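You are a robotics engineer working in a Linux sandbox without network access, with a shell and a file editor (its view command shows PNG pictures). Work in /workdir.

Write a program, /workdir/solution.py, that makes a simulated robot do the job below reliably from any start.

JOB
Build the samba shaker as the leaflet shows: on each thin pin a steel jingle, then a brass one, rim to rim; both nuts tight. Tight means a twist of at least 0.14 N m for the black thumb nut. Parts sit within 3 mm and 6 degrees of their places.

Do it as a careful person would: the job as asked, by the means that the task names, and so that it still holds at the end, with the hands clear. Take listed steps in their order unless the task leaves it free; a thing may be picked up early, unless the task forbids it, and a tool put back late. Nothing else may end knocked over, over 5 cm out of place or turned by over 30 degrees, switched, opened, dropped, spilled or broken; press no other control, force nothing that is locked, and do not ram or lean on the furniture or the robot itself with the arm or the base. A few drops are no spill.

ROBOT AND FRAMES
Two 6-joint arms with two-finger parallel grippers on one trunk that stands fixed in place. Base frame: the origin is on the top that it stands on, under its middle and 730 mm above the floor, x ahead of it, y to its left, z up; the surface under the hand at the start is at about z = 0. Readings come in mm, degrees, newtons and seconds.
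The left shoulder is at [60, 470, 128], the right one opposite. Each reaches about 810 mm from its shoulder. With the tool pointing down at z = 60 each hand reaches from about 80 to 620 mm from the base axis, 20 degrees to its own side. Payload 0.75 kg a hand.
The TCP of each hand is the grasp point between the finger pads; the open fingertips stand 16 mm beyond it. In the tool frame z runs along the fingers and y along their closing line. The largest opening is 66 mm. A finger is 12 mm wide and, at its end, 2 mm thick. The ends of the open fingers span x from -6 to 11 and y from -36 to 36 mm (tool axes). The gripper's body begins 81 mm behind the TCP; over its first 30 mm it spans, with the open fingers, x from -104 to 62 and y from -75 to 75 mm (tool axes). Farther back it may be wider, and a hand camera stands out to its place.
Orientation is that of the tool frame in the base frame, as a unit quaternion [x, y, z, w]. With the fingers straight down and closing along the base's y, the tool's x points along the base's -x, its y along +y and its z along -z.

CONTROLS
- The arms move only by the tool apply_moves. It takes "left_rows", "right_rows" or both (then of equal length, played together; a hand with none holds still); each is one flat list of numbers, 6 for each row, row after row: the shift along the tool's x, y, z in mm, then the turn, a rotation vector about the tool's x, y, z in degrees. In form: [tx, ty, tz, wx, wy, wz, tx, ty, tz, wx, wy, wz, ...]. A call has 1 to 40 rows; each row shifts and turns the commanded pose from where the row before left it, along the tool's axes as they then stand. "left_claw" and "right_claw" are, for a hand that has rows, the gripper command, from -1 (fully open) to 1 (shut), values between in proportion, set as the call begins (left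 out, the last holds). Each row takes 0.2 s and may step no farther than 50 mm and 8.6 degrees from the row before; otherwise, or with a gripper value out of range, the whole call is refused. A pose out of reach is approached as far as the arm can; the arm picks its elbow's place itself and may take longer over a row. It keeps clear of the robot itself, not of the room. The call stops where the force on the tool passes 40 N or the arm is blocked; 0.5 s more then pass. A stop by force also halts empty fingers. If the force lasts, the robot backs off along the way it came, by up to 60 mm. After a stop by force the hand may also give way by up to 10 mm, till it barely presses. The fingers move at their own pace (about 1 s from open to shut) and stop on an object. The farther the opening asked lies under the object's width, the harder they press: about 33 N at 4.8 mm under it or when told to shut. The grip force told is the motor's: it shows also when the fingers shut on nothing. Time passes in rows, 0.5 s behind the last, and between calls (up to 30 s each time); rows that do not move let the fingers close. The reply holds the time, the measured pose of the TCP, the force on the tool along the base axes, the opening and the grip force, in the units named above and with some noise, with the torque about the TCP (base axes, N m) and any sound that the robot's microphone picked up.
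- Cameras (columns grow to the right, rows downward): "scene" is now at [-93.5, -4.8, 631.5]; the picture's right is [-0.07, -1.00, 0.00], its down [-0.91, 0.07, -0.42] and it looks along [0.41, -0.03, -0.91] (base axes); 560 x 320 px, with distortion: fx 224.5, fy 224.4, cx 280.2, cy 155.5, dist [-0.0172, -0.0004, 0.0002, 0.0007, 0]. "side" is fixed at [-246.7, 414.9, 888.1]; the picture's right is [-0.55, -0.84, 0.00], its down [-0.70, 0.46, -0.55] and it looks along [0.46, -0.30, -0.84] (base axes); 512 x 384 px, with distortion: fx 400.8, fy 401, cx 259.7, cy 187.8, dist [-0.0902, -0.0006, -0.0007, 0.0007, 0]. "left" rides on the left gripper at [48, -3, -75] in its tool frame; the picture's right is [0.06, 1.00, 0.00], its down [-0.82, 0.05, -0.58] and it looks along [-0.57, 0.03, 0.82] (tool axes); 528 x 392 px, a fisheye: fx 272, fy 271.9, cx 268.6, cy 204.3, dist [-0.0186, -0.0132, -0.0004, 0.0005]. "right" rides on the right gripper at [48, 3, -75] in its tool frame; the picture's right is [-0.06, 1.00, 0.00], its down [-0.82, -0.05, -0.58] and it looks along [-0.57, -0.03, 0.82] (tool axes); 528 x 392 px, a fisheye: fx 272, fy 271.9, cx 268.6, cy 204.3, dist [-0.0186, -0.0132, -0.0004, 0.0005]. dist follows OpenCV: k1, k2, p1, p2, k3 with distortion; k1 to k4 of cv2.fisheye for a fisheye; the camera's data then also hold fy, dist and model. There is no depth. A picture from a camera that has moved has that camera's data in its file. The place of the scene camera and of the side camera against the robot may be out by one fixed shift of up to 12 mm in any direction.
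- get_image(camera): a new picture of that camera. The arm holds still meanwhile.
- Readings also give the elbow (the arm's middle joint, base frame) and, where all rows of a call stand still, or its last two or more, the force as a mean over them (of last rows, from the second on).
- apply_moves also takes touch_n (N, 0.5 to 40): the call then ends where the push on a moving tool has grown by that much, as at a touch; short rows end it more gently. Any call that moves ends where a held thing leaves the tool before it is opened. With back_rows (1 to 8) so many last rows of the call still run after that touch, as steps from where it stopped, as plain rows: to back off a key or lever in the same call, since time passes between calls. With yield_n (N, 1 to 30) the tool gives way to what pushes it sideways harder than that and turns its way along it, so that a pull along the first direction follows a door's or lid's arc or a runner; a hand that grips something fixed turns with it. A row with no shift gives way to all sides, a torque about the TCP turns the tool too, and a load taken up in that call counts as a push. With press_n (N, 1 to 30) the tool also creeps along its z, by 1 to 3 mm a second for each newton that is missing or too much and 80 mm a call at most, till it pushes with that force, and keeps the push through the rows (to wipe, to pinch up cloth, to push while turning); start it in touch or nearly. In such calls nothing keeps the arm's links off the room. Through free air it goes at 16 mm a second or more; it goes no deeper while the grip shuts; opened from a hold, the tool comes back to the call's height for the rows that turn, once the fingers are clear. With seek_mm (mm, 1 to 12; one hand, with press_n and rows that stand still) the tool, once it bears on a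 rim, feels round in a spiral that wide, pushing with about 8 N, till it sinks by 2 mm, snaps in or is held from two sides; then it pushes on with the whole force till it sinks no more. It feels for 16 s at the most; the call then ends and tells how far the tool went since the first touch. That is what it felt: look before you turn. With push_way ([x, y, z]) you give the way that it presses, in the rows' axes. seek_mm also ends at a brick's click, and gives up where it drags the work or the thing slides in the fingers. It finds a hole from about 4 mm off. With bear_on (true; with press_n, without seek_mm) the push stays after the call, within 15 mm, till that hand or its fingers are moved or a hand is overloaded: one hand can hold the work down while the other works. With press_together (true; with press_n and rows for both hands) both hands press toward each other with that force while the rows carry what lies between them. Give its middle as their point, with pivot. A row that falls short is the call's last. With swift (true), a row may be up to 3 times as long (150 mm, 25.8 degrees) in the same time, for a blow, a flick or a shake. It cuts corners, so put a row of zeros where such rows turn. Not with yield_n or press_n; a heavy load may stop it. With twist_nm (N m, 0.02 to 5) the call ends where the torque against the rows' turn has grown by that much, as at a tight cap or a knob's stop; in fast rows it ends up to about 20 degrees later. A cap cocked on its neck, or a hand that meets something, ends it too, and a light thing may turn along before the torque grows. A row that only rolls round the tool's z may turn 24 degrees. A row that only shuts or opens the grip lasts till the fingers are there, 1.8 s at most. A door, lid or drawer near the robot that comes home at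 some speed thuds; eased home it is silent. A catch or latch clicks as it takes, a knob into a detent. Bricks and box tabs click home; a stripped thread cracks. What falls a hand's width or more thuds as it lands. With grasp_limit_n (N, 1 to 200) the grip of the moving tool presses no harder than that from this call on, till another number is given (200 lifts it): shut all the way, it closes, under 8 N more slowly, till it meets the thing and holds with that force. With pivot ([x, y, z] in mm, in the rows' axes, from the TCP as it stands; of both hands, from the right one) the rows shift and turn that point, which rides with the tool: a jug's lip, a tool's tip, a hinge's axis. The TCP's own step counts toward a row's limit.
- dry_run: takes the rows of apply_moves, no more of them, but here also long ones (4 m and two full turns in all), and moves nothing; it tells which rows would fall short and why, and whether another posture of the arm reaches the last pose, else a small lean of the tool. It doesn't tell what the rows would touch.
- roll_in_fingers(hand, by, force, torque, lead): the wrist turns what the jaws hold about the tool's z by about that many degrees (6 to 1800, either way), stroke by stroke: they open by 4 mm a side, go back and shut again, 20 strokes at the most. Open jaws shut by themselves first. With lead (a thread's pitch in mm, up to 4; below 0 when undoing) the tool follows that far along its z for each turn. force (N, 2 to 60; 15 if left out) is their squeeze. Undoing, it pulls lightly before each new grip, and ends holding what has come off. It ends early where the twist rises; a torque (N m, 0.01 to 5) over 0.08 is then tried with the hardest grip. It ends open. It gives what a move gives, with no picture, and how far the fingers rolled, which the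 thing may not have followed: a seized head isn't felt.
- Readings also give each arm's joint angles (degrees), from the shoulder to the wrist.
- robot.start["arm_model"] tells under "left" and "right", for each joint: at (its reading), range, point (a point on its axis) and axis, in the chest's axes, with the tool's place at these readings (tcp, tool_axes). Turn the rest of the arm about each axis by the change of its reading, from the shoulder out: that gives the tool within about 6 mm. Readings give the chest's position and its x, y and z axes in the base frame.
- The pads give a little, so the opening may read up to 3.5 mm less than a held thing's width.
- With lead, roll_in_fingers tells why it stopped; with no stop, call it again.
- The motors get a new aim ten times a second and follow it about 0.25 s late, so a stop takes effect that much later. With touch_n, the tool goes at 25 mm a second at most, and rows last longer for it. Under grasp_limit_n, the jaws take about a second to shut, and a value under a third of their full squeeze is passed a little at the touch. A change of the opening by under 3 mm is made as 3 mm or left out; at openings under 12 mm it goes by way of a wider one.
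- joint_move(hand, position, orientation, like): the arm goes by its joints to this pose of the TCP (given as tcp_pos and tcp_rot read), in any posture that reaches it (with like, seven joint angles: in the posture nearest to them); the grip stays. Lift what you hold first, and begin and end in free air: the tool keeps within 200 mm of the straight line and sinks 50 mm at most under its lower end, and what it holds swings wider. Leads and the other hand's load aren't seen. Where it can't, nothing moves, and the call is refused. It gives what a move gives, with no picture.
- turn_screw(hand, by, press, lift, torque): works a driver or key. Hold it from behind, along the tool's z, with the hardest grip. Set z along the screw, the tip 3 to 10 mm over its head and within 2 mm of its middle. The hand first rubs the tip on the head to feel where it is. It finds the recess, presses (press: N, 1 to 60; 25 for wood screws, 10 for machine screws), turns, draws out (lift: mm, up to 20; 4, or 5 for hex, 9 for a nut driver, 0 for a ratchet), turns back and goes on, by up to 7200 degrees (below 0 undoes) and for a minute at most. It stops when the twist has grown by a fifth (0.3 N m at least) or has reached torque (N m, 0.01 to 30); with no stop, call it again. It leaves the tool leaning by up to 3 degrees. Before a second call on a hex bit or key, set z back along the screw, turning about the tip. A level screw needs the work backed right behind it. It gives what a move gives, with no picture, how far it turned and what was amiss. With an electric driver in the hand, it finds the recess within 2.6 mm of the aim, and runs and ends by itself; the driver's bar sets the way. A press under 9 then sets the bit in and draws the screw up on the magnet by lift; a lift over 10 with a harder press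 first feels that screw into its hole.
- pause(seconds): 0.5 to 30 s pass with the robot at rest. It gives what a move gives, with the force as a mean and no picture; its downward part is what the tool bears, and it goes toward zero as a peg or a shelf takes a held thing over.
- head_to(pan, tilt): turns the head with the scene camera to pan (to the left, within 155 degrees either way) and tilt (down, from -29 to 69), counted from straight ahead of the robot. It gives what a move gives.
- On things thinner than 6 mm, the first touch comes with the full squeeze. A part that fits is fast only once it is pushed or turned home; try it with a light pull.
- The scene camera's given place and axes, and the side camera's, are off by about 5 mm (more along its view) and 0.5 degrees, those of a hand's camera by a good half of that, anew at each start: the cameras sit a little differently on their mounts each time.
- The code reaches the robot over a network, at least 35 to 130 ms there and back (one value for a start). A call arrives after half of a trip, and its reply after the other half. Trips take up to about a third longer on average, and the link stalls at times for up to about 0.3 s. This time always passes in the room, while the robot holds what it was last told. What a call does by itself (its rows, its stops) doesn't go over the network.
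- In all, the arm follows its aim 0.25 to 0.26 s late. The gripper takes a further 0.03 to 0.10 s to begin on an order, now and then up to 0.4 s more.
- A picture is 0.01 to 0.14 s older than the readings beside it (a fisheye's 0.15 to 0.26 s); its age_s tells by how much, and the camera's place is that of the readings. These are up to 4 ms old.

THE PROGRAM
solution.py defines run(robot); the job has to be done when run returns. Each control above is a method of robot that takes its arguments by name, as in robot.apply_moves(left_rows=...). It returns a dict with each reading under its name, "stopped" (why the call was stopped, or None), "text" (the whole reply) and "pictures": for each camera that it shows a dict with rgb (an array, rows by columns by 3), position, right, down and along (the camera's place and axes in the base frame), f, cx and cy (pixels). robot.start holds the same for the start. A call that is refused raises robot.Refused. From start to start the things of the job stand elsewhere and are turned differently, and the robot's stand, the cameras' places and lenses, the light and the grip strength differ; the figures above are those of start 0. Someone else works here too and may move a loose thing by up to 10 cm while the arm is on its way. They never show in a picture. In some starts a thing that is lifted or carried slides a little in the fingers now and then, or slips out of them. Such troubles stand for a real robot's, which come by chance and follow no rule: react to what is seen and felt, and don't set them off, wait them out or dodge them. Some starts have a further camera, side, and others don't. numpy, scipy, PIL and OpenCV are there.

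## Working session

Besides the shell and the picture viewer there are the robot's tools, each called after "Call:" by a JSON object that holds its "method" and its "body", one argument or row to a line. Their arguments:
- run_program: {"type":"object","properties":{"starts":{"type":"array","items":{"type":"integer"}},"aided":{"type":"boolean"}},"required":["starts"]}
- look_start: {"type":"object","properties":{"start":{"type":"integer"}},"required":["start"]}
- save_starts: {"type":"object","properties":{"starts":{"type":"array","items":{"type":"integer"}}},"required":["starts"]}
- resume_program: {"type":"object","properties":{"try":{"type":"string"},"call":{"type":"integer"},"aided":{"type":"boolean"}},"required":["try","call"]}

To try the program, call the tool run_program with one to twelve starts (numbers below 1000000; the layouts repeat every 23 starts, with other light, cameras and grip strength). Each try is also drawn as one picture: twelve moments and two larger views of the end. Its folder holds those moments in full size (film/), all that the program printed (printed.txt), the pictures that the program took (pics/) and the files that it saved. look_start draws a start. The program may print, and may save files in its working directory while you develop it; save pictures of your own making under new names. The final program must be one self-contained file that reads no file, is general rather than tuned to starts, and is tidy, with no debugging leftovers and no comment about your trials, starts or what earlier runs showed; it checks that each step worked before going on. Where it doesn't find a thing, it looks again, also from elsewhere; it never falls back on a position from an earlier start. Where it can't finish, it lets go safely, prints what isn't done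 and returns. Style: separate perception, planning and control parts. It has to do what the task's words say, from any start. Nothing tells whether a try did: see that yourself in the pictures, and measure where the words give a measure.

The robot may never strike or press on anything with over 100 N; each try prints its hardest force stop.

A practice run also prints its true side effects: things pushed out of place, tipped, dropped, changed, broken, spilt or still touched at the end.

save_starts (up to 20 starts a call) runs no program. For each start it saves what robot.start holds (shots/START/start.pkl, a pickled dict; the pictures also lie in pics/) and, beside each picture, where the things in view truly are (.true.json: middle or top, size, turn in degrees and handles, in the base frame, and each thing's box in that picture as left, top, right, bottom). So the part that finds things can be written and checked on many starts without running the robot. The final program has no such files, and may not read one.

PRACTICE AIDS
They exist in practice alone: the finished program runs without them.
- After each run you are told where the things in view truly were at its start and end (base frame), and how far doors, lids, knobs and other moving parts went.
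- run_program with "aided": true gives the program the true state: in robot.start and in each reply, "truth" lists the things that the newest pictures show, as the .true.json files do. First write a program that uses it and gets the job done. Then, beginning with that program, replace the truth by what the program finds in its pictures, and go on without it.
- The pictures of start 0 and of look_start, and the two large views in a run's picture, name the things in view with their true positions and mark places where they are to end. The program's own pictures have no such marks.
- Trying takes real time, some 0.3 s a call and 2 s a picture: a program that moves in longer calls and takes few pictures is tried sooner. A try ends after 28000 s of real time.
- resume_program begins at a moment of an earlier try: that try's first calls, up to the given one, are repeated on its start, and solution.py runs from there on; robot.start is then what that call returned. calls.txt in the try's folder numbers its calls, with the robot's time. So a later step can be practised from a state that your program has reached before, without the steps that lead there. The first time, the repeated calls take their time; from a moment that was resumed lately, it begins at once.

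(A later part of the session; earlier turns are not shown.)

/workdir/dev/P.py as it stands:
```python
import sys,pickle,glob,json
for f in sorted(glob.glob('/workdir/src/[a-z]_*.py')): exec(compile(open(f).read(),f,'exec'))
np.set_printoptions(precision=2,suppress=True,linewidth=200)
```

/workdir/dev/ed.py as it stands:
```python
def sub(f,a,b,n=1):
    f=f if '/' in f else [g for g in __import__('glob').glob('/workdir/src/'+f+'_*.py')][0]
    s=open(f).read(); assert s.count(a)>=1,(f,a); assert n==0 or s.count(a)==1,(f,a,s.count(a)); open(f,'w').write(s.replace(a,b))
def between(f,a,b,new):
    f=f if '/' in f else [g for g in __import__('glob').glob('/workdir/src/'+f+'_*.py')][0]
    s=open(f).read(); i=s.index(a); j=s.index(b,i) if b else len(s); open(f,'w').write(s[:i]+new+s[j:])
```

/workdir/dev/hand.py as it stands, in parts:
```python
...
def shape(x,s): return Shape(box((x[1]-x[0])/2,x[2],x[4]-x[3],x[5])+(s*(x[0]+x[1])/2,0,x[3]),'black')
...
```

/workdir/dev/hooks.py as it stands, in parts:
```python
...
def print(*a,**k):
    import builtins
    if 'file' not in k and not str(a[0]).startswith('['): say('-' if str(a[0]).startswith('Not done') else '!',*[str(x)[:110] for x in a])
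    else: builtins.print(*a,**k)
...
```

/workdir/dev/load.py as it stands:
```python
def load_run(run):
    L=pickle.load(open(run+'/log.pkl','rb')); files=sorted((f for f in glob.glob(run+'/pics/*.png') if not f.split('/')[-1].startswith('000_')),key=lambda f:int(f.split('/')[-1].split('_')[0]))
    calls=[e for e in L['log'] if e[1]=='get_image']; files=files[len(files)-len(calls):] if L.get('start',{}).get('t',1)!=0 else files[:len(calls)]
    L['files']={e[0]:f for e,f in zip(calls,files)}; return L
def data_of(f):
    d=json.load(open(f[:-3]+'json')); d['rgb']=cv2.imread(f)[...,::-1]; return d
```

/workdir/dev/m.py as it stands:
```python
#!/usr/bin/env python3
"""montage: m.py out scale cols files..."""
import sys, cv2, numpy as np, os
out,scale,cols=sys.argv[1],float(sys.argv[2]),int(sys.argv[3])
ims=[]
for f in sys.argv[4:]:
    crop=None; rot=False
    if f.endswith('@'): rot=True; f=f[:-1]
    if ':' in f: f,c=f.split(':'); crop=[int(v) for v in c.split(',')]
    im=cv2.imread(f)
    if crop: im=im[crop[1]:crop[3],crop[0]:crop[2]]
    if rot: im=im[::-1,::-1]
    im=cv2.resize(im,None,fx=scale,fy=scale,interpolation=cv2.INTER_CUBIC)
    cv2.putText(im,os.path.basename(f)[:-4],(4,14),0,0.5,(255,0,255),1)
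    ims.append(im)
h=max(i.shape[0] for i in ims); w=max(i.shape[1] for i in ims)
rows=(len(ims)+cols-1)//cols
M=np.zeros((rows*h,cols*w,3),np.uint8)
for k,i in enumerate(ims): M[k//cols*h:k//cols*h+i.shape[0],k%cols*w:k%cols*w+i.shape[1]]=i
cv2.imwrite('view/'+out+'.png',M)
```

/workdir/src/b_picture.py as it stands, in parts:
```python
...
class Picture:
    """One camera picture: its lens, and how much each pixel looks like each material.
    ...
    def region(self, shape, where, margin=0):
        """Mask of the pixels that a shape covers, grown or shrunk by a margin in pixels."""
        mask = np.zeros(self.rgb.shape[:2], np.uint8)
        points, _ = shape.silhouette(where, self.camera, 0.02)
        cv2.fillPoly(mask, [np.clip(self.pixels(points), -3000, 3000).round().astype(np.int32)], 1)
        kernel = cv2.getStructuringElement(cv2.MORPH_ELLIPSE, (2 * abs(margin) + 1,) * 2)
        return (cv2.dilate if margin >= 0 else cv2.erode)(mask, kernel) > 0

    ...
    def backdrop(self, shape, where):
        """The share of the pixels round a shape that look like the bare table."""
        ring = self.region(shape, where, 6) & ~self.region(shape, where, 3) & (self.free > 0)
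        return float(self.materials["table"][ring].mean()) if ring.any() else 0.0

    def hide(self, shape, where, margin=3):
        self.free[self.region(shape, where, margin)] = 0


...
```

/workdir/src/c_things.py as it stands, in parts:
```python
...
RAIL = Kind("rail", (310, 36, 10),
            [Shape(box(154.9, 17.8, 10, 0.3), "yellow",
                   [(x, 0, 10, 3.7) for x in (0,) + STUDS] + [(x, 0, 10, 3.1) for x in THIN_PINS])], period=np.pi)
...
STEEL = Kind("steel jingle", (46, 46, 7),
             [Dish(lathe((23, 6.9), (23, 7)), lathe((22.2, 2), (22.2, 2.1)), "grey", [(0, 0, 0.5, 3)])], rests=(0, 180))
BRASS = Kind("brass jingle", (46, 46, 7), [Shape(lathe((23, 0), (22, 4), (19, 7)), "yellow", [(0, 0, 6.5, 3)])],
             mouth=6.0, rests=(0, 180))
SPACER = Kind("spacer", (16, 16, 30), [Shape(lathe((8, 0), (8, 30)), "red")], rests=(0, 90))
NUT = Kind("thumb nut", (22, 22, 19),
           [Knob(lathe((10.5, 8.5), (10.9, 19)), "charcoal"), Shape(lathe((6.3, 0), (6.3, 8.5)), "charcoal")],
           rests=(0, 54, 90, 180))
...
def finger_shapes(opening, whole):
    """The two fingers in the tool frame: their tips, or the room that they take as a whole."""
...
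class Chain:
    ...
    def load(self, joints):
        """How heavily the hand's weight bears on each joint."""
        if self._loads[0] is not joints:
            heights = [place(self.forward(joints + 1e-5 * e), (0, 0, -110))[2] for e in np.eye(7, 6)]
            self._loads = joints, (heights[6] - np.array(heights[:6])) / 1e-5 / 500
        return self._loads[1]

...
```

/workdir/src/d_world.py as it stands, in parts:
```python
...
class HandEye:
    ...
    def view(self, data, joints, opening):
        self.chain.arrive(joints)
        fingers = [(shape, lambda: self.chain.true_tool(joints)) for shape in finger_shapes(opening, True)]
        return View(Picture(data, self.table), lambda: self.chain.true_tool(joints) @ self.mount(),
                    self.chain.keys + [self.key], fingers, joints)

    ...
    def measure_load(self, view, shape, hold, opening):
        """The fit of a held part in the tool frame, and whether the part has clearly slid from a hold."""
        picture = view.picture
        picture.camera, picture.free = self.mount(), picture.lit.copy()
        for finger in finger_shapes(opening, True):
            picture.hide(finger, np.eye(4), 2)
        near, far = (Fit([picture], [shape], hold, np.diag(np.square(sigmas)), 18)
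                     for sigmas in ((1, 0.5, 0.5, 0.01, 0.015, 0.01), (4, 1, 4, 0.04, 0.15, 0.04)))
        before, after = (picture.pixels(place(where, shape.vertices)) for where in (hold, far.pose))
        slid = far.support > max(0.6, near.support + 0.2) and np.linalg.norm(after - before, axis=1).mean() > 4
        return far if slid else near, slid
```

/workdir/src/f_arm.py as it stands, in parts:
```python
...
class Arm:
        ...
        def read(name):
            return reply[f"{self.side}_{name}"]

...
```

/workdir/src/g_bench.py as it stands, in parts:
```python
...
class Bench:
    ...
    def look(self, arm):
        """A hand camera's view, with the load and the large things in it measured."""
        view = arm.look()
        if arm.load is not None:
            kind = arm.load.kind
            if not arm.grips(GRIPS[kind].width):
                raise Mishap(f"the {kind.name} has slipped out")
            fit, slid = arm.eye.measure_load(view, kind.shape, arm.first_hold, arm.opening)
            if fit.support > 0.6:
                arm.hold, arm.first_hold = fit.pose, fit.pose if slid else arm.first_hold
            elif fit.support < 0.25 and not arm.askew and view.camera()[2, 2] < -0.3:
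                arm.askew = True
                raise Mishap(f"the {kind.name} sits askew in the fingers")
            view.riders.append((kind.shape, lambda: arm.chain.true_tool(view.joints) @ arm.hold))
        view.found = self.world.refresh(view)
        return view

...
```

```bash
cd /workdir; cat src/b_picture.py | sed -n 1,347p; python3 dev/m.py m1 0.62 2 runs/031_start142/v0619.jpg runs/031_start148/v0687.jpg
```

```text
# ======================================================================================
# PERCEPTION: pictures, outlines and model fitting
# ======================================================================================

LIGHT_GAMMA = 2.2
GREYS = ("grey", "black", "charcoal")


def ramp(values, low, high):
    return np.clip((values - low) / (high - low), 0, 1)


def sample(image, pixels):
    """Bilinear samples at an (n, m, 2) array of pixel positions."""
    pixels = np.nan_to_num(pixels).astype(np.float32)
    return cv2.remap(image, pixels[..., 0], pixels[..., 1], cv2.INTER_LINEAR,
                     borderMode=cv2.BORDER_REPLICATE)


class Picture:
    """One camera picture: its lens, and how much each pixel looks like each material.

    Colours are judged against the table's; `table` is that colour in a wider view of the same camera."""

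    def __init__(self, data, table=None):
        self.rgb = np.asarray(data["rgb"], np.float32)
        self.size = np.array(self.rgb.shape[1::-1])
        self.focal = np.array([data["f"], data.get("fy", data["f"])])
        self.centre = np.array([data["cx"], data["cy"]])
        self.dist = np.asarray(data.get("dist", np.zeros(5)), float)
        self.fisheye = data.get("model") == "fisheye"
        axes = np.array([data["right"], data["down"], data["along"]]).T
        self.told = pose(data["position"], nearest_rotation(axes))
        self.camera = self.told
        self.lit = np.ones(self.rgb.shape[:2], np.float32)
        if self.fisheye:
            border = (self.rgb.max(2) < 12).astype(np.uint8)
            rows, columns = np.indices(border.shape)
            border[np.hypot(columns - self.centre[0], rows - self.centre[1]) < 0.97 * self.focal[0]] = 0
            self.lit -= cv2.dilate(border, np.ones((13, 13), np.uint8))
        self.free = self.lit.copy()
        self.table = self._table_colour() if table is None else self._colour_like(table)
        self._classify(self.table)

    def _colour_like(self, table):
        colours = self.rgb[::4, ::4].reshape(-1, 3)
        ratios = np.log((colours + 1) / table)
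        colours = colours[(np.ptp(ratios, axis=1) < 0.045) & (ratios[:, 1] > -0.6)]
        if len(colours) < 200:
            return table
        return np.median(colours[colours[:, 1] >= np.percentile(colours[:, 1], 35)], 0)

    def _table_colour(self):
        grid = np.stack(np.meshgrid(*(np.arange(0, n, 4) for n in self.size)), -1).reshape(-1, 2)
        spots, colours = self.on_level(grid, 0), self.rgb[grid[:, 1], grid[:, 0]]
        pale = (colours.min(1) > 0.55 * colours.max(1)) & (colours[:, 1] > 60)
        near = pale & (abs(spots[:, 0] - 150) < 330) & (abs(spots[:, 1]) < 560)
        colours = colours[near if near.sum() > 200 else pale if pale.any() else slice(None)]
        colours = colours[colours[:, 1] >= np.percentile(colours[:, 1], 35)]
        blueness = colours[:, 2] / (colours[:, 1] + 1)
        return np.median(colours[blueness <= np.percentile(blueness, 30) + 0.04], 0)

    def _classify(self, table):
        self.linear = ((self.rgb / table) ** LIGHT_GAMMA).astype(np.float32)
        relative = (cv2.GaussianBlur(self.rgb, (0, 0), 0.7) + 4) / (table + 4)
        red = np.log(relative[..., 0] / relative[..., 1])
        blue = np.log(relative[..., 2] / relative[..., 1])
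        light = relative.max(2)
        seen = ramp(light, 0.14, 0.26)
        dark = ramp(light, 0.55, 0.3)
        # From close by, a bluish tint tells glossy dark plastic from a shadow.
        bluish_dark = ramp(light - 0.38 * ramp(blue, -0.04, 0.12), 0.36, 0.2)
        neutral = ramp(abs(red), 0.35, 0.22) * ramp(blue, -0.3, -0.12)
        self.materials = {
            "green": ramp(red, -0.15, -0.4) * ramp(light, 0.1, 0.2),
            "red": ramp(red + blue, 0.15, 0.45) * ramp(red, 0.15, 0.35) * seen,
            "yellow": ramp(blue, -0.38, -0.7) * ramp(red, -0.15, 0) * ramp(red, 0.7, 0.55) * seen,
            "wood": ramp(red, 0.08, 0.2) * ramp(red + blue, 0.35, 0.2) * ramp(red + blue, -0.3, -0.12) * seen,
            "grey": ramp(blue, 0.0, 0.09) * ramp(abs(red), 0.2, 0.12) * ramp(light, 0.3, 0.42),
            "black": dark * neutral,
            "charcoal": (bluish_dark if self.fisheye else dark) * neutral,
            "table": ramp(abs(red), 0.14, 0.08) * ramp(blue, 0.1, 0.05) * ramp(blue, -0.3, -0.2)
            * (1 - dark),
        }
        self.materials = {name: image.astype(np.float32) for name, image in self.materials.items()}

    def project(self, points):
        """Pixels of points that are given in the camera's frame."""
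        k = self.dist
        if self.fisheye:
            radius = np.hypot(points[..., 0], points[..., 1]) + 1e-9
            angle = np.arctan2(radius, points[..., 2])
            a = np.minimum(angle, 1.4) ** 2
            bent = angle * (1 + a * (k[0] + a * (k[1] + a * (k[2] + a * k[3]))))
            return points[..., :2] * (bent / radius)[..., None] * self.focal + self.centre
        x, y = (points[..., i] / np.maximum(points[..., 2], 1e-3) for i in (0, 1))
        a = np.minimum(x * x + y * y, 3.0)
        gain = 1 + a * (k[0] + a * (k[1] + a * k[4]))
        bent = np.stack([x * gain + 2 * k[2] * x * y + k[3] * (a + 2 * x * x),
                         y * gain + k[2] * (a + 2 * y * y) + 2 * k[3] * x * y], -1)
        return bent * self.focal + self.centre

    def pixels(self, points):
        """Pixels of points that are given in the base frame."""
        return self.project(place(inverse(self.camera), points))

    def rays(self, pixels):
        """Directions of sight in the base frame for an (n, 2) array of pixels."""
        flat = ((np.asarray(pixels, float) - self.centre) / self.focal).reshape(-1, 2)
        if self.fisheye:
            k, bent = self.dist, np.linalg.norm(flat, axis=1) + 1e-9
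            angle = bent
            for _ in range(6):
                a = np.minimum(angle, 1.4) ** 2
                angle = bent / (1 + a * (k[0] + a * (k[1] + a * (k[2] + a * k[3]))))
            rays = np.c_[flat * (np.sin(angle) / bent)[:, None], np.cos(angle)]
        else:
            flat = cv2.undistortPoints(flat[:, None], np.eye(3), self.dist)[:, 0]
            rays = unit(np.c_[flat, np.ones(len(flat))])
        return rays @ self.camera[:3, :3].T

    def on_level(self, pixels, height):
        """Where the pixels' rays meet a level plane."""
        rays, eye = self.rays(pixels), self.camera[:3, 3]
        return eye + rays * ((height - eye[2]) / np.minimum(rays[:, 2], -1e-3))[:, None]

    def shows(self, pixels):
        """Which pixels lie in the picture and are not hidden."""
        inside = ((pixels > 4) & (pixels < self.size - 5)).all(-1)
        whole = np.clip(np.nan_to_num(pixels).round().astype(int), 0, self.size - 1)
        return inside & (self.free[whole[..., 1], whole[..., 0]] > 0)

    def region(self, shape, where, margin=0):
        """Mask of the pixels that a shape covers, grown or shrunk by a margin in pixels."""
        mask = np.zeros(self.rgb.shape[:2], np.uint8)
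        points, _ = shape.silhouette(where, self.camera, 0.02)
        cv2.fillPoly(mask, [np.clip(self.pixels(points), -3000, 3000).round().astype(np.int32)], 1)
        kernel = cv2.getStructuringElement(cv2.MORPH_ELLIPSE, (2 * abs(margin) + 1,) * 2)
        return (cv2.dilate if margin >= 0 else cv2.erode)(mask, kernel) > 0

    def coverage(self, shapes, where):
        """The share of the visible pixels of some shapes that look like their materials."""
        looks = np.concatenate([self.materials[s.material][self.region(s, where) & (self.free > 0)] for s in shapes])
        return float(looks.mean()) if len(looks) else 0.0

    def backdrop(self, shape, where):
        """The share of the pixels round a shape that look like the bare table."""
        ring = self.region(shape, where, 6) & ~self.region(shape, where, 3) & (self.free > 0)
        return float(self.materials["table"][ring].mean()) if ring.any() else 0.0

    def hide(self, shape, where, margin=3):
        self.free[self.region(shape, where, margin)] = 0


class Shape:
    """A convex body of one material, with round holes (x, y, z, radius) in its top."""

    def __init__(self, vertices, material, holes=()):
        self.vertices = np.asarray(vertices, float)
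        self.material, self.holes = material, holes

    def silhouette(self, where, camera, spacing):
        """Points along the outline, about `spacing` radians apart, and their outward normals."""
        eye, vertices = camera[:3, 3], place(where, self.vertices)
        sights = unit(vertices - eye)
        view = -UP if sights[:, 2].max() < -0.05 else unit(sights.mean(0))
        side = unit(np.cross(view, camera[:3, 0]))
        flat = sights @ np.c_[side, np.cross(view, side)] / np.maximum(sights @ view, 0.02)[:, None]
        ring = cv2.convexHull(flat.astype(np.float32), returnPoints=False)[:, 0]
        start, end = ring, np.roll(ring, -1)
        normals = unit(np.cross(sights[start], sights[end]))
        normals *= np.sign(np.einsum("ij,ij->i", normals, vertices[start] - vertices.mean(0)))[:, None]
        arcs = np.arccos(np.clip(np.einsum("ij,ij->i", sights[start], sights[end]), -1, 1)) + 1e-9
        ends = np.cumsum(arcs)
        count = int(np.clip(ends[-1] / spacing, 24, 400))
        along = (np.arange(count) + 0.5) / count * ends[-1]
        edge = np.searchsorted(ends, along)
        share = 1 - (ends[edge] - along) / arcs[edge]
        ranges = np.linalg.norm(vertices - eye, axis=1)
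        near, far = share * ranges[start][edge], (1 - share) * ranges[end][edge]
        weight = (near / (near + far))[:, None]
        return vertices[start][edge] * (1 - weight) + vertices[end][edge] * weight, normals[edge]

    def blocks(self, where, eye, points):
        """Which points the shape's bounding box hides from an eye."""
        eye, local = place(inverse(where), eye), place(inverse(where), points)
        bounds = np.array([self.vertices.min(0) + 0.5, self.vertices.max(0) - 0.5])
        shares = (bounds[:, None] - eye) / (local - eye + 1e-9)
        return shares.min(0).max(1) < np.minimum(shares.max(0).min(1), 1)

    def encloses(self, where, camera, points):
        """Which points a camera sees inside the shape's outline."""
        _, normals = self.silhouette(where, camera, 0.02)
        return ((points - camera[:3, 3]) @ normals.T).max(1) < 0.3

    def edges(self, where, camera, spacing, per_hole):
        """Points on the outline and the holes' rims, with normals that point away from the material."""
        points, normals = self.silhouette(where, camera, spacing)
        for hole in self.holes if per_hole else ():
            sight = place(where, hole[:3]) - camera[:3, 3]
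            if hole[3] * abs(sight @ where[:3, 2]) / (sight @ sight) > 13 * spacing / min(per_hole, 16):
                rim, outward = circle_edge(where, camera, hole[:3], hole[3], per_hole)
                points, normals = np.vstack([points, rim]), np.vstack([normals, -outward])
        return points, normals


class Dish(Shape):
    """A shiny dish. Of its convex side only the crown shows, as its wall mirrors the table."""

    def __init__(self, rim, crown, material, holes):
        super().__init__(rim, material, holes)
        self.crown = Shape(crown, material)

    def silhouette(self, where, camera, spacing):
        side = self.crown if place(inverse(where), camera[:3, 3])[2] < 0 else super()
        return side.silhouette(where, camera, spacing)


class Knob(Shape):
    """A knurled knob. From close above only the rim of its top is sharp, as its ribs mirror what lies below."""

    def edges(self, where, camera, spacing, per_hole):
        points, normals = super().edges(where, camera, spacing, per_hole)
        eye = place(inverse(where), camera[:3, 3])
        if np.linalg.norm(eye) > 260 or unit(eye)[2] < 0.6:
            return points, normals
        sharp = place(inverse(where), points)[:, 2] > self.vertices[:, 2].max() - 7
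        return points[sharp], normals[sharp]


def circle_edge(where, camera, centre, radius, count):
    """Points on a circle about a body's z axis, with their outward normals as a camera sees them."""
    angles = np.arange(count) * 2 * np.pi / count
    outward = np.c_[np.cos(angles), np.sin(angles), np.zeros(count)] @ where[:3, :3].T
    points = place(where, centre) + radius * outward
    normals = unit(np.cross(np.cross(where[:3, 2], outward), points - camera[:3, 3]))
    return points, normals * np.sign(np.einsum("ij,ij->i", normals, outward))[:, None]


def box(half_length, half_width, height, bevel=0.0):
    corners = []
    for x, y, z in itertools.product((-1, 1), (-1, 1), (0, 1)):
        for cut in (1 - np.eye(3)) * bevel:
            corners.append((x * (half_length - cut[0]), y * (half_width - cut[1]), abs(z * height - cut[2])))
    return np.array(corners)


def lathe(*profile):
    angles = np.arange(48) * np.pi / 24
    return np.array([(r * np.cos(a), r * np.sin(a), z) for r, z in profile for a in angles])


def edge_terms(picture, points, normals, where):
    """Pixels and pixel normals of edge points, and how a step of the body moves the edges."""
    pixels = picture.pixels(points)
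    slopes = np.stack([picture.pixels(points + 0.01 * axis) - pixels for axis in np.eye(3)], -1) / 0.01
    tangents = np.einsum("nij,nj->ni", slopes, np.cross(normals, points - picture.camera[:3, 3]))
    across = unit(np.c_[-tangents[:, 1], tangents[:, 0]])
    gradient = np.einsum("ni,nij->nj", across, slopes)
    sign = np.sign(np.einsum("nj,nj->n", gradient, normals))[:, None]
    gradient = (gradient * sign) @ where[:3, :3]
    return pixels, across * sign, np.c_[gradient, np.cross(place(inverse(where), points), gradient)]


def find_edges(picture, material, pixels, across, reach):
    """How far outward of each pixel the material ends, and whether it clearly does."""
    steps = np.arange(-reach - 3, reach + 3.01, 0.5)
    amount = sample(picture.materials[material], pixels[:, None] + steps[:, None] * across[:, None])
    total = np.cumsum(np.c_[np.zeros(len(pixels)), amount], 1)
    k = np.arange(6, len(steps) - 6)
    drop = (total[:, k] - total[:, k - 5] - total[:, k + 6] + total[:, k + 1]) / 5
    best = np.argmax(drop - 0.25 * (steps[k] / reach) ** 2, 1)
    found = drop[np.arange(len(best)), best] > 0.4
    offsets, contrast = sharpen_edges(picture, pixels, across, steps[k][best])
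    return offsets, found & (contrast > 0.1)


def sharpen_edges(picture, pixels, across, offsets):
    """Moves each offset to where the colour is halfway between the edge's two sides."""
    window = np.arange(-2.5, 2.51, 0.5)
    for _ in range(3):
        colours = sample(picture.linear, pixels[:, None] + (offsets[:, None] + window)[..., None] * across[:, None])
        outside = colours[:, -2:].mean(1)
        change = colours[:, :2].mean(1) - outside
        share = np.einsum("nsc,nc->ns", colours - outside[:, None], change) / ((change ** 2).sum(1) + 1e-6)[:, None]
        offsets = offsets + np.clip(np.clip(share[:, 1:-1], -0.1, 1.1).sum(1) * 0.5 - 2.25, -1, 1)
    level = colours.mean(1).sum(1) / 3 + 0.05
    return offsets, np.linalg.norm(change, axis=1) / np.sqrt(level)


class Fit:
    """The pose at which bodies fixed to each other best match their edges in some pictures.

    All edges may be seen a little too far out or in; that is the seventh unknown.
    `per_hole` is how many points, and so how much weight, the rim of a hole gets."""

    SWELL = 0.3

    def __init__(self, pictures, shapes, guess, spread, reach, per_hole=12):
        self.pose, prior = guess, np.linalg.inv(spread)
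        for reach in [reach] + [r for r in (60, 40, 28, 19, 13, 9, 6, 4) if r < reach] + [3, 3]:
            slopes, offsets = self._measure(pictures, shapes, reach, per_hole * (reach < 5))
            slopes = np.c_[slopes, np.ones(len(offsets))]
            pull, misses = prior @ step_between(self.pose, guess), offsets
            trust = min(1, 16 / max(len(offsets), 1)) / (0.25 + reach / 12) ** 2
            for softness in (1, 0.5, 0.3, 0.25):
                weights = trust / (1 + (misses / (softness * reach)) ** 2) ** 2
                normal = slopes.T @ (slopes * weights[:, None]) + np.diag([0] * 6 + [self.SWELL ** -2])
                gradient, coupling = slopes.T @ (weights * offsets), normal[:6, 6] / normal[6, 6]
                self.information = normal[:6, :6] - np.outer(coupling, normal[6, :6])
                self.gradient = gradient[:6] - coupling * gradient[6]
                step = np.linalg.solve(self.information + prior, self.gradient + pull)
                misses = offsets - slopes @ np.r_[step, gradient[6] / normal[6, 6] - coupling @ step]
            self.pose = stepped(self.pose, step)
            self.gradient = self.gradient - self.information @ step
        matched = abs(misses) < 1.2
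        self.support = matched.sum() / max(self.shown, 1)
        self.ends_matched = (matched & self._lengthwise(slopes)).sum()

    def convinces(self, support):
        """Whether that share of the edges matches, and the ends too where they show."""
        return self.support >= support and (self.ends_shown < 6 or self.ends_matched >= 0.35 * self.ends_shown)

    @staticmethod
    def _lengthwise(slopes):
        return abs(slopes[:, 0]) > 1.5 * abs(slopes[:, 1])

    def _measure(self, pictures, shapes, reach, per_hole):
        slopes, offsets = [np.zeros((0, 6))], [np.zeros(0)]
        self.shown = self.ends_shown = 0
        for picture, shape in itertools.product(pictures, shapes):
            points, normals = shape.edges(self.pose, picture.camera, 3 / picture.focal[0], per_hole)
            pixels, across, terms = edge_terms(picture, points, normals, self.pose)
            shown = picture.shows(pixels + 2 * across) & picture.shows(pixels - 2 * across)
            for other in (s for s in shapes if s is not shape):
                shown &= ~(other.encloses(self.pose, picture.camera, points) if other.material == shape.material
                           else other.blocks(self.pose, picture.camera[:3, 3], points))
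            if shown.any():
                pixels, across, terms = pixels[shown], across[shown], terms[shown]
                found_at, found = find_edges(picture, shape.material, pixels, across, reach)
                found &= picture.shows(pixels + (found_at[:, None] + 2) * across)
                slopes.append(terms[found])
                offsets.append(found_at[found])
                self.shown += len(pixels)
                self.ends_shown += self._lengthwise(terms).sum()
        return np.vstack(slopes), np.concatenate(offsets)
```

View /workdir/view/m1.png

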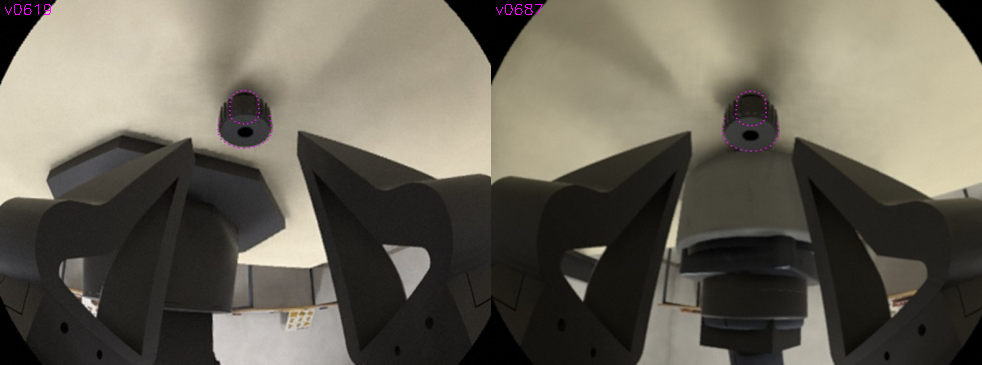

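```bash
cd /workdir; python3 - <<'EOF'
exec(open('dev/ed.py').read())
sub('b','''    def backdrop(self, shape, where):
        """The share of the pixels round a shape that look like the bare table."""
        ring = self.region(shape, where, 6) & ~self.region(shape, where, 3) & (self.free > 0)
        return float(self.materials["table"][ring].mean()) if ring.any() else 0.0
''','''    def backdrop(self, shape, where, material="table"):
        """The share of the pixels round a shape that look like a material."""
        ring = self.region(shape, where, 6) & ~self.region(shape, where, 3) & (self.free > 0)
        return float(self.materials[material][ring].mean()) if ring.any() else 0.0
''')
sub('d','''        """The fit of a held part in the tool frame, and whether the part has clearly slid from a hold."""''',
'''        """The fit of a held part in the tool frame, whether it has slid from a hold, and whether it is far askew.

        Against a background of its own colour nothing can be told."""''')
sub('d','''        return far if slid else near, slid''','''        plain = view.camera()[2, 2] < -0.3 and picture.backdrop(shape, hold, shape.material) < 0.6
        return far if slid else near, slid, plain and not slid and near.support < 0.25''')
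sub('g','''fit, slid = arm.eye''','''fit, slid, askew = arm.eye''')
sub('g','''elif fit.support < 0.25 and not arm.askew and view.camera()[2, 2] < -0.3:''','''elif askew and not arm.askew:''')
EOF
cat dev/x3.py; cat dev/slid.py; cat dev/pic.py | head -20; grep -n "askew" runs/02[3-8]_*/log.txt | grep -v Trying | cut -c1-80 | head -40
```

```text
# ---- injected drops
RNG=None; DROPPED=set()
_travel=Arm.travel
def travel(self,room,goal,**o):
    global RNG
    if RNG is None: RNG=np.random.default_rng(int(abs(REC.start['left_tcp_pos'][0])*10))
    p=self.load
    if p is not None and id(p) not in DROPPED:
        DROPPED.add(id(p))
        if RNG.random()<{STEEL:.5,BRASS:.5,SPACER:.7,NUT:1,RAIL:.6}[p.kind]:
            self.rise(); ps=plan_route(self.chain,room,self.joints,goal,hand_points(self.opening))
            self.drive(ps[:int(RNG.uniform(.15,.95)*len(ps))+1])
            try: self.line(self.tool@pose(rotation=turn(RNG.normal(0,.02 if p.kind is RAIL else .13,3))))
            except Mishap: pass
            self.set_opening(66); self.note(self.robot.pause(seconds=1.5))
            raise Mishap('DROP %s at %s'%(p.kind.name,self.load_pose[:3,3]))
    return _travel(self,room,goal,**o)
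Arm.travel=travel
import sys,re,pickle,glob,cv2,numpy as np
exec(open('dev/P.py').read()); exec(open('dev/load.py').read())
np.set_printoptions(precision=1,suppress=True,linewidth=200)
ims=[]
for run in sys.argv[1:]:
    txt=open(run+'/log.txt').read(); ev=re.findall(r'\[(\d+)\]\s+(SLID|askew) (\S+) (\S+)',txt)
    if not ev: continue
    L=load_run(run); V={v['n']:i for i,v in enumerate(L['views'])}
    for n,w,a,b in ev:
        if int(n) not in V: print(run[5:],n,w,a,b); continue
        v=L['views'][V[int(n)]]; u=L['views'][V[int(n)]-1]
        t=lambda h:np.degrees(np.arcsin(h[0,2]))
        print(len(ims),run[5:],n,w,v['load'][:5],a,b,'prev',u['load'] and (u['hold'][:3,3],round(t(u['hold']))),'->',v['hold'][:3,3],round(t(v['hold'])))
        A,B=(cv2.imread(L['files'][x['n']]) for x in (u,v)); x0,x1,y0,y1=(215,325,125,225) if v['load'][:2] in('th','sp') else (170,370,90,272)
        im=np.hstack([cv2.resize(I[y0:y1,x0:x1],(150,136),interpolation=cv2.INTER_AREA) for I in (A,B)]); cv2.putText(im,str(len(ims)),(2,14),0,.5,(255,0,255),2); ims.append(np.pad(im,((0,4),(0,6),(0,0))))
while len(ims)%5: ims.append(ims[0]*0)
cv2.imwrite('view/m1.png',np.vstack([np.hstack(ims[i:i+5]) for i in range(0,len(ims),5)]))
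import sys,pickle,glob
run=sys.argv[1]; L=pickle.load(open(run+'/log.pkl','rb'))['log']
calls=[e[0] for e in L if e[1]=='get_image']; pics=sorted((p for p in glob.glob(run+'/pics/*.png') if '/000_' not in p),key=lambda p:int(p.split('/')[-1].split('_')[0]))
print(' '.join(pics[calls.index(int(n))] for n in sys.argv[2:]))
runs/023_start3/log.txt:55:[111]    askew 0.04 0.07
runs/023_start3/log.txt:58:[116]    askew 0.03 0.06
runs/023_start3/log.txt:129:[243]    askew 0.06 0.07
runs/023_start3/log.txt:132:[248]    askew 0.06 0.07
runs/024_start12/log.txt:112:[211]    askew 0.00 0.03
runs/024_start9/log.txt:150:[296]    askew 0.00 0.00
runs/025_start20/log.txt:81:[164]    askew 0.22 0.56
runs/026_start10/log.txt:595:[1090]    askew 0.22 0.29
runs/026_start3/log.txt:38:[88]    askew 0.03 0.09
runs/026_start9/log.txt:87:[174]    askew 0.03 0.04
runs/028_start117/log.txt:70:[151]    askew 0.01 0.04
```

```bash
cd /workdir; cat dev/load.py; cat > dev/bk.py <<'EOF'
import sys,re,pickle,glob,cv2,numpy as np
exec(open('dev/P.py').read()); exec(open('dev/load.py').read())
K={k.name:k for k in (STEEL,BRASS,SPACER,NUT,RAIL)}
for run,n in (('023_start3',111),('023_start3',243),('024_start12',211),('024_start9',296),('025_start20',164),('026_start10',1090),('026_start3',88),('026_start9',174),('028_start117',151),('031_start142',624),('031_start148',693)):
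    run='runs/'+run
    try:
        L=load_run(run); calls=[e[0] for e in L['log'] if e[1]=='get_image']
        v=[v for v in L['views'] if v['n']<=n and v['load']]
        v=v[-1] if v and n-v[-1]['n']<6 else None
        side=[e for e in L['log'] if e[0]==n][0][2]['camera']
        f=L['files'][n]; d=json.load(open(f[:-4]+'.json')); d['rgb']=cv2.imread(f)[...,::-1]
        if v is None: v=[v for v in L['views'] if v['n']>n and v['load']][0]
        p=Picture(d); p.camera=v['mount']
        for fi in finger_shapes(v['opening'],True): p.hide(fi,np.eye(4),2)
        k=K[v['load']]; print(run,n,k.name,'%.2f'%p.backdrop(k.shape,v['hold'],k.shape.material))
    except Exception as e: print(run,n,'err',repr(e)[:80])
EOF
python3 dev/bk.py
```

```text
def load_run(run):
    L=pickle.load(open(run+'/log.pkl','rb')); files=sorted((f for f in glob.glob(run+'/pics/*.png') if not f.split('/')[-1].startswith('000_')),key=lambda f:int(f.split('/')[-1].split('_')[0]))
    calls=[e for e in L['log'] if e[1]=='get_image']; files=files[len(files)-len(calls):] if L.get('start',{}).get('t',1)!=0 else files[:len(calls)]
    L['files']={e[0]:f for e,f in zip(calls,files)}; return L
def data_of(f):
    d=json.load(open(f[:-3]+'json')); d['rgb']=cv2.imread(f)[...,::-1]; return d
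runs/023_start3 111 steel jingle 0.73
runs/023_start3 243 steel jingle 0.77
runs/024_start12 211 steel jingle 0.89
runs/024_start9 296 steel jingle 0.98
runs/025_start20 164 steel jingle 0.00
runs/026_start10 1090 thumb nut 0.69
runs/026_start3 88 steel jingle 0.86
runs/026_start9 174 steel jingle 0.65
runs/028_start117 151 steel jingle 0.99
runs/031_start142 624 thumb nut 0.79
runs/031_start148 693 thumb nut 0.95
```

```bash
cd /workdir; python3 dev/m.py m1 0.7 4 $(python3 dev/pic.py runs/023_start3 111 243) $(python3 dev/pic.py runs/024_start12 211) $(python3 dev/pic.py runs/024_start9 296) $(python3 dev/pic.py runs/025_start20 164) $(python3 dev/pic.py runs/026_start3 88) $(python3 dev/pic.py runs/026_start9 174) $(python3 dev/pic.py runs/028_start117 151)
```

```text
(no output)
```

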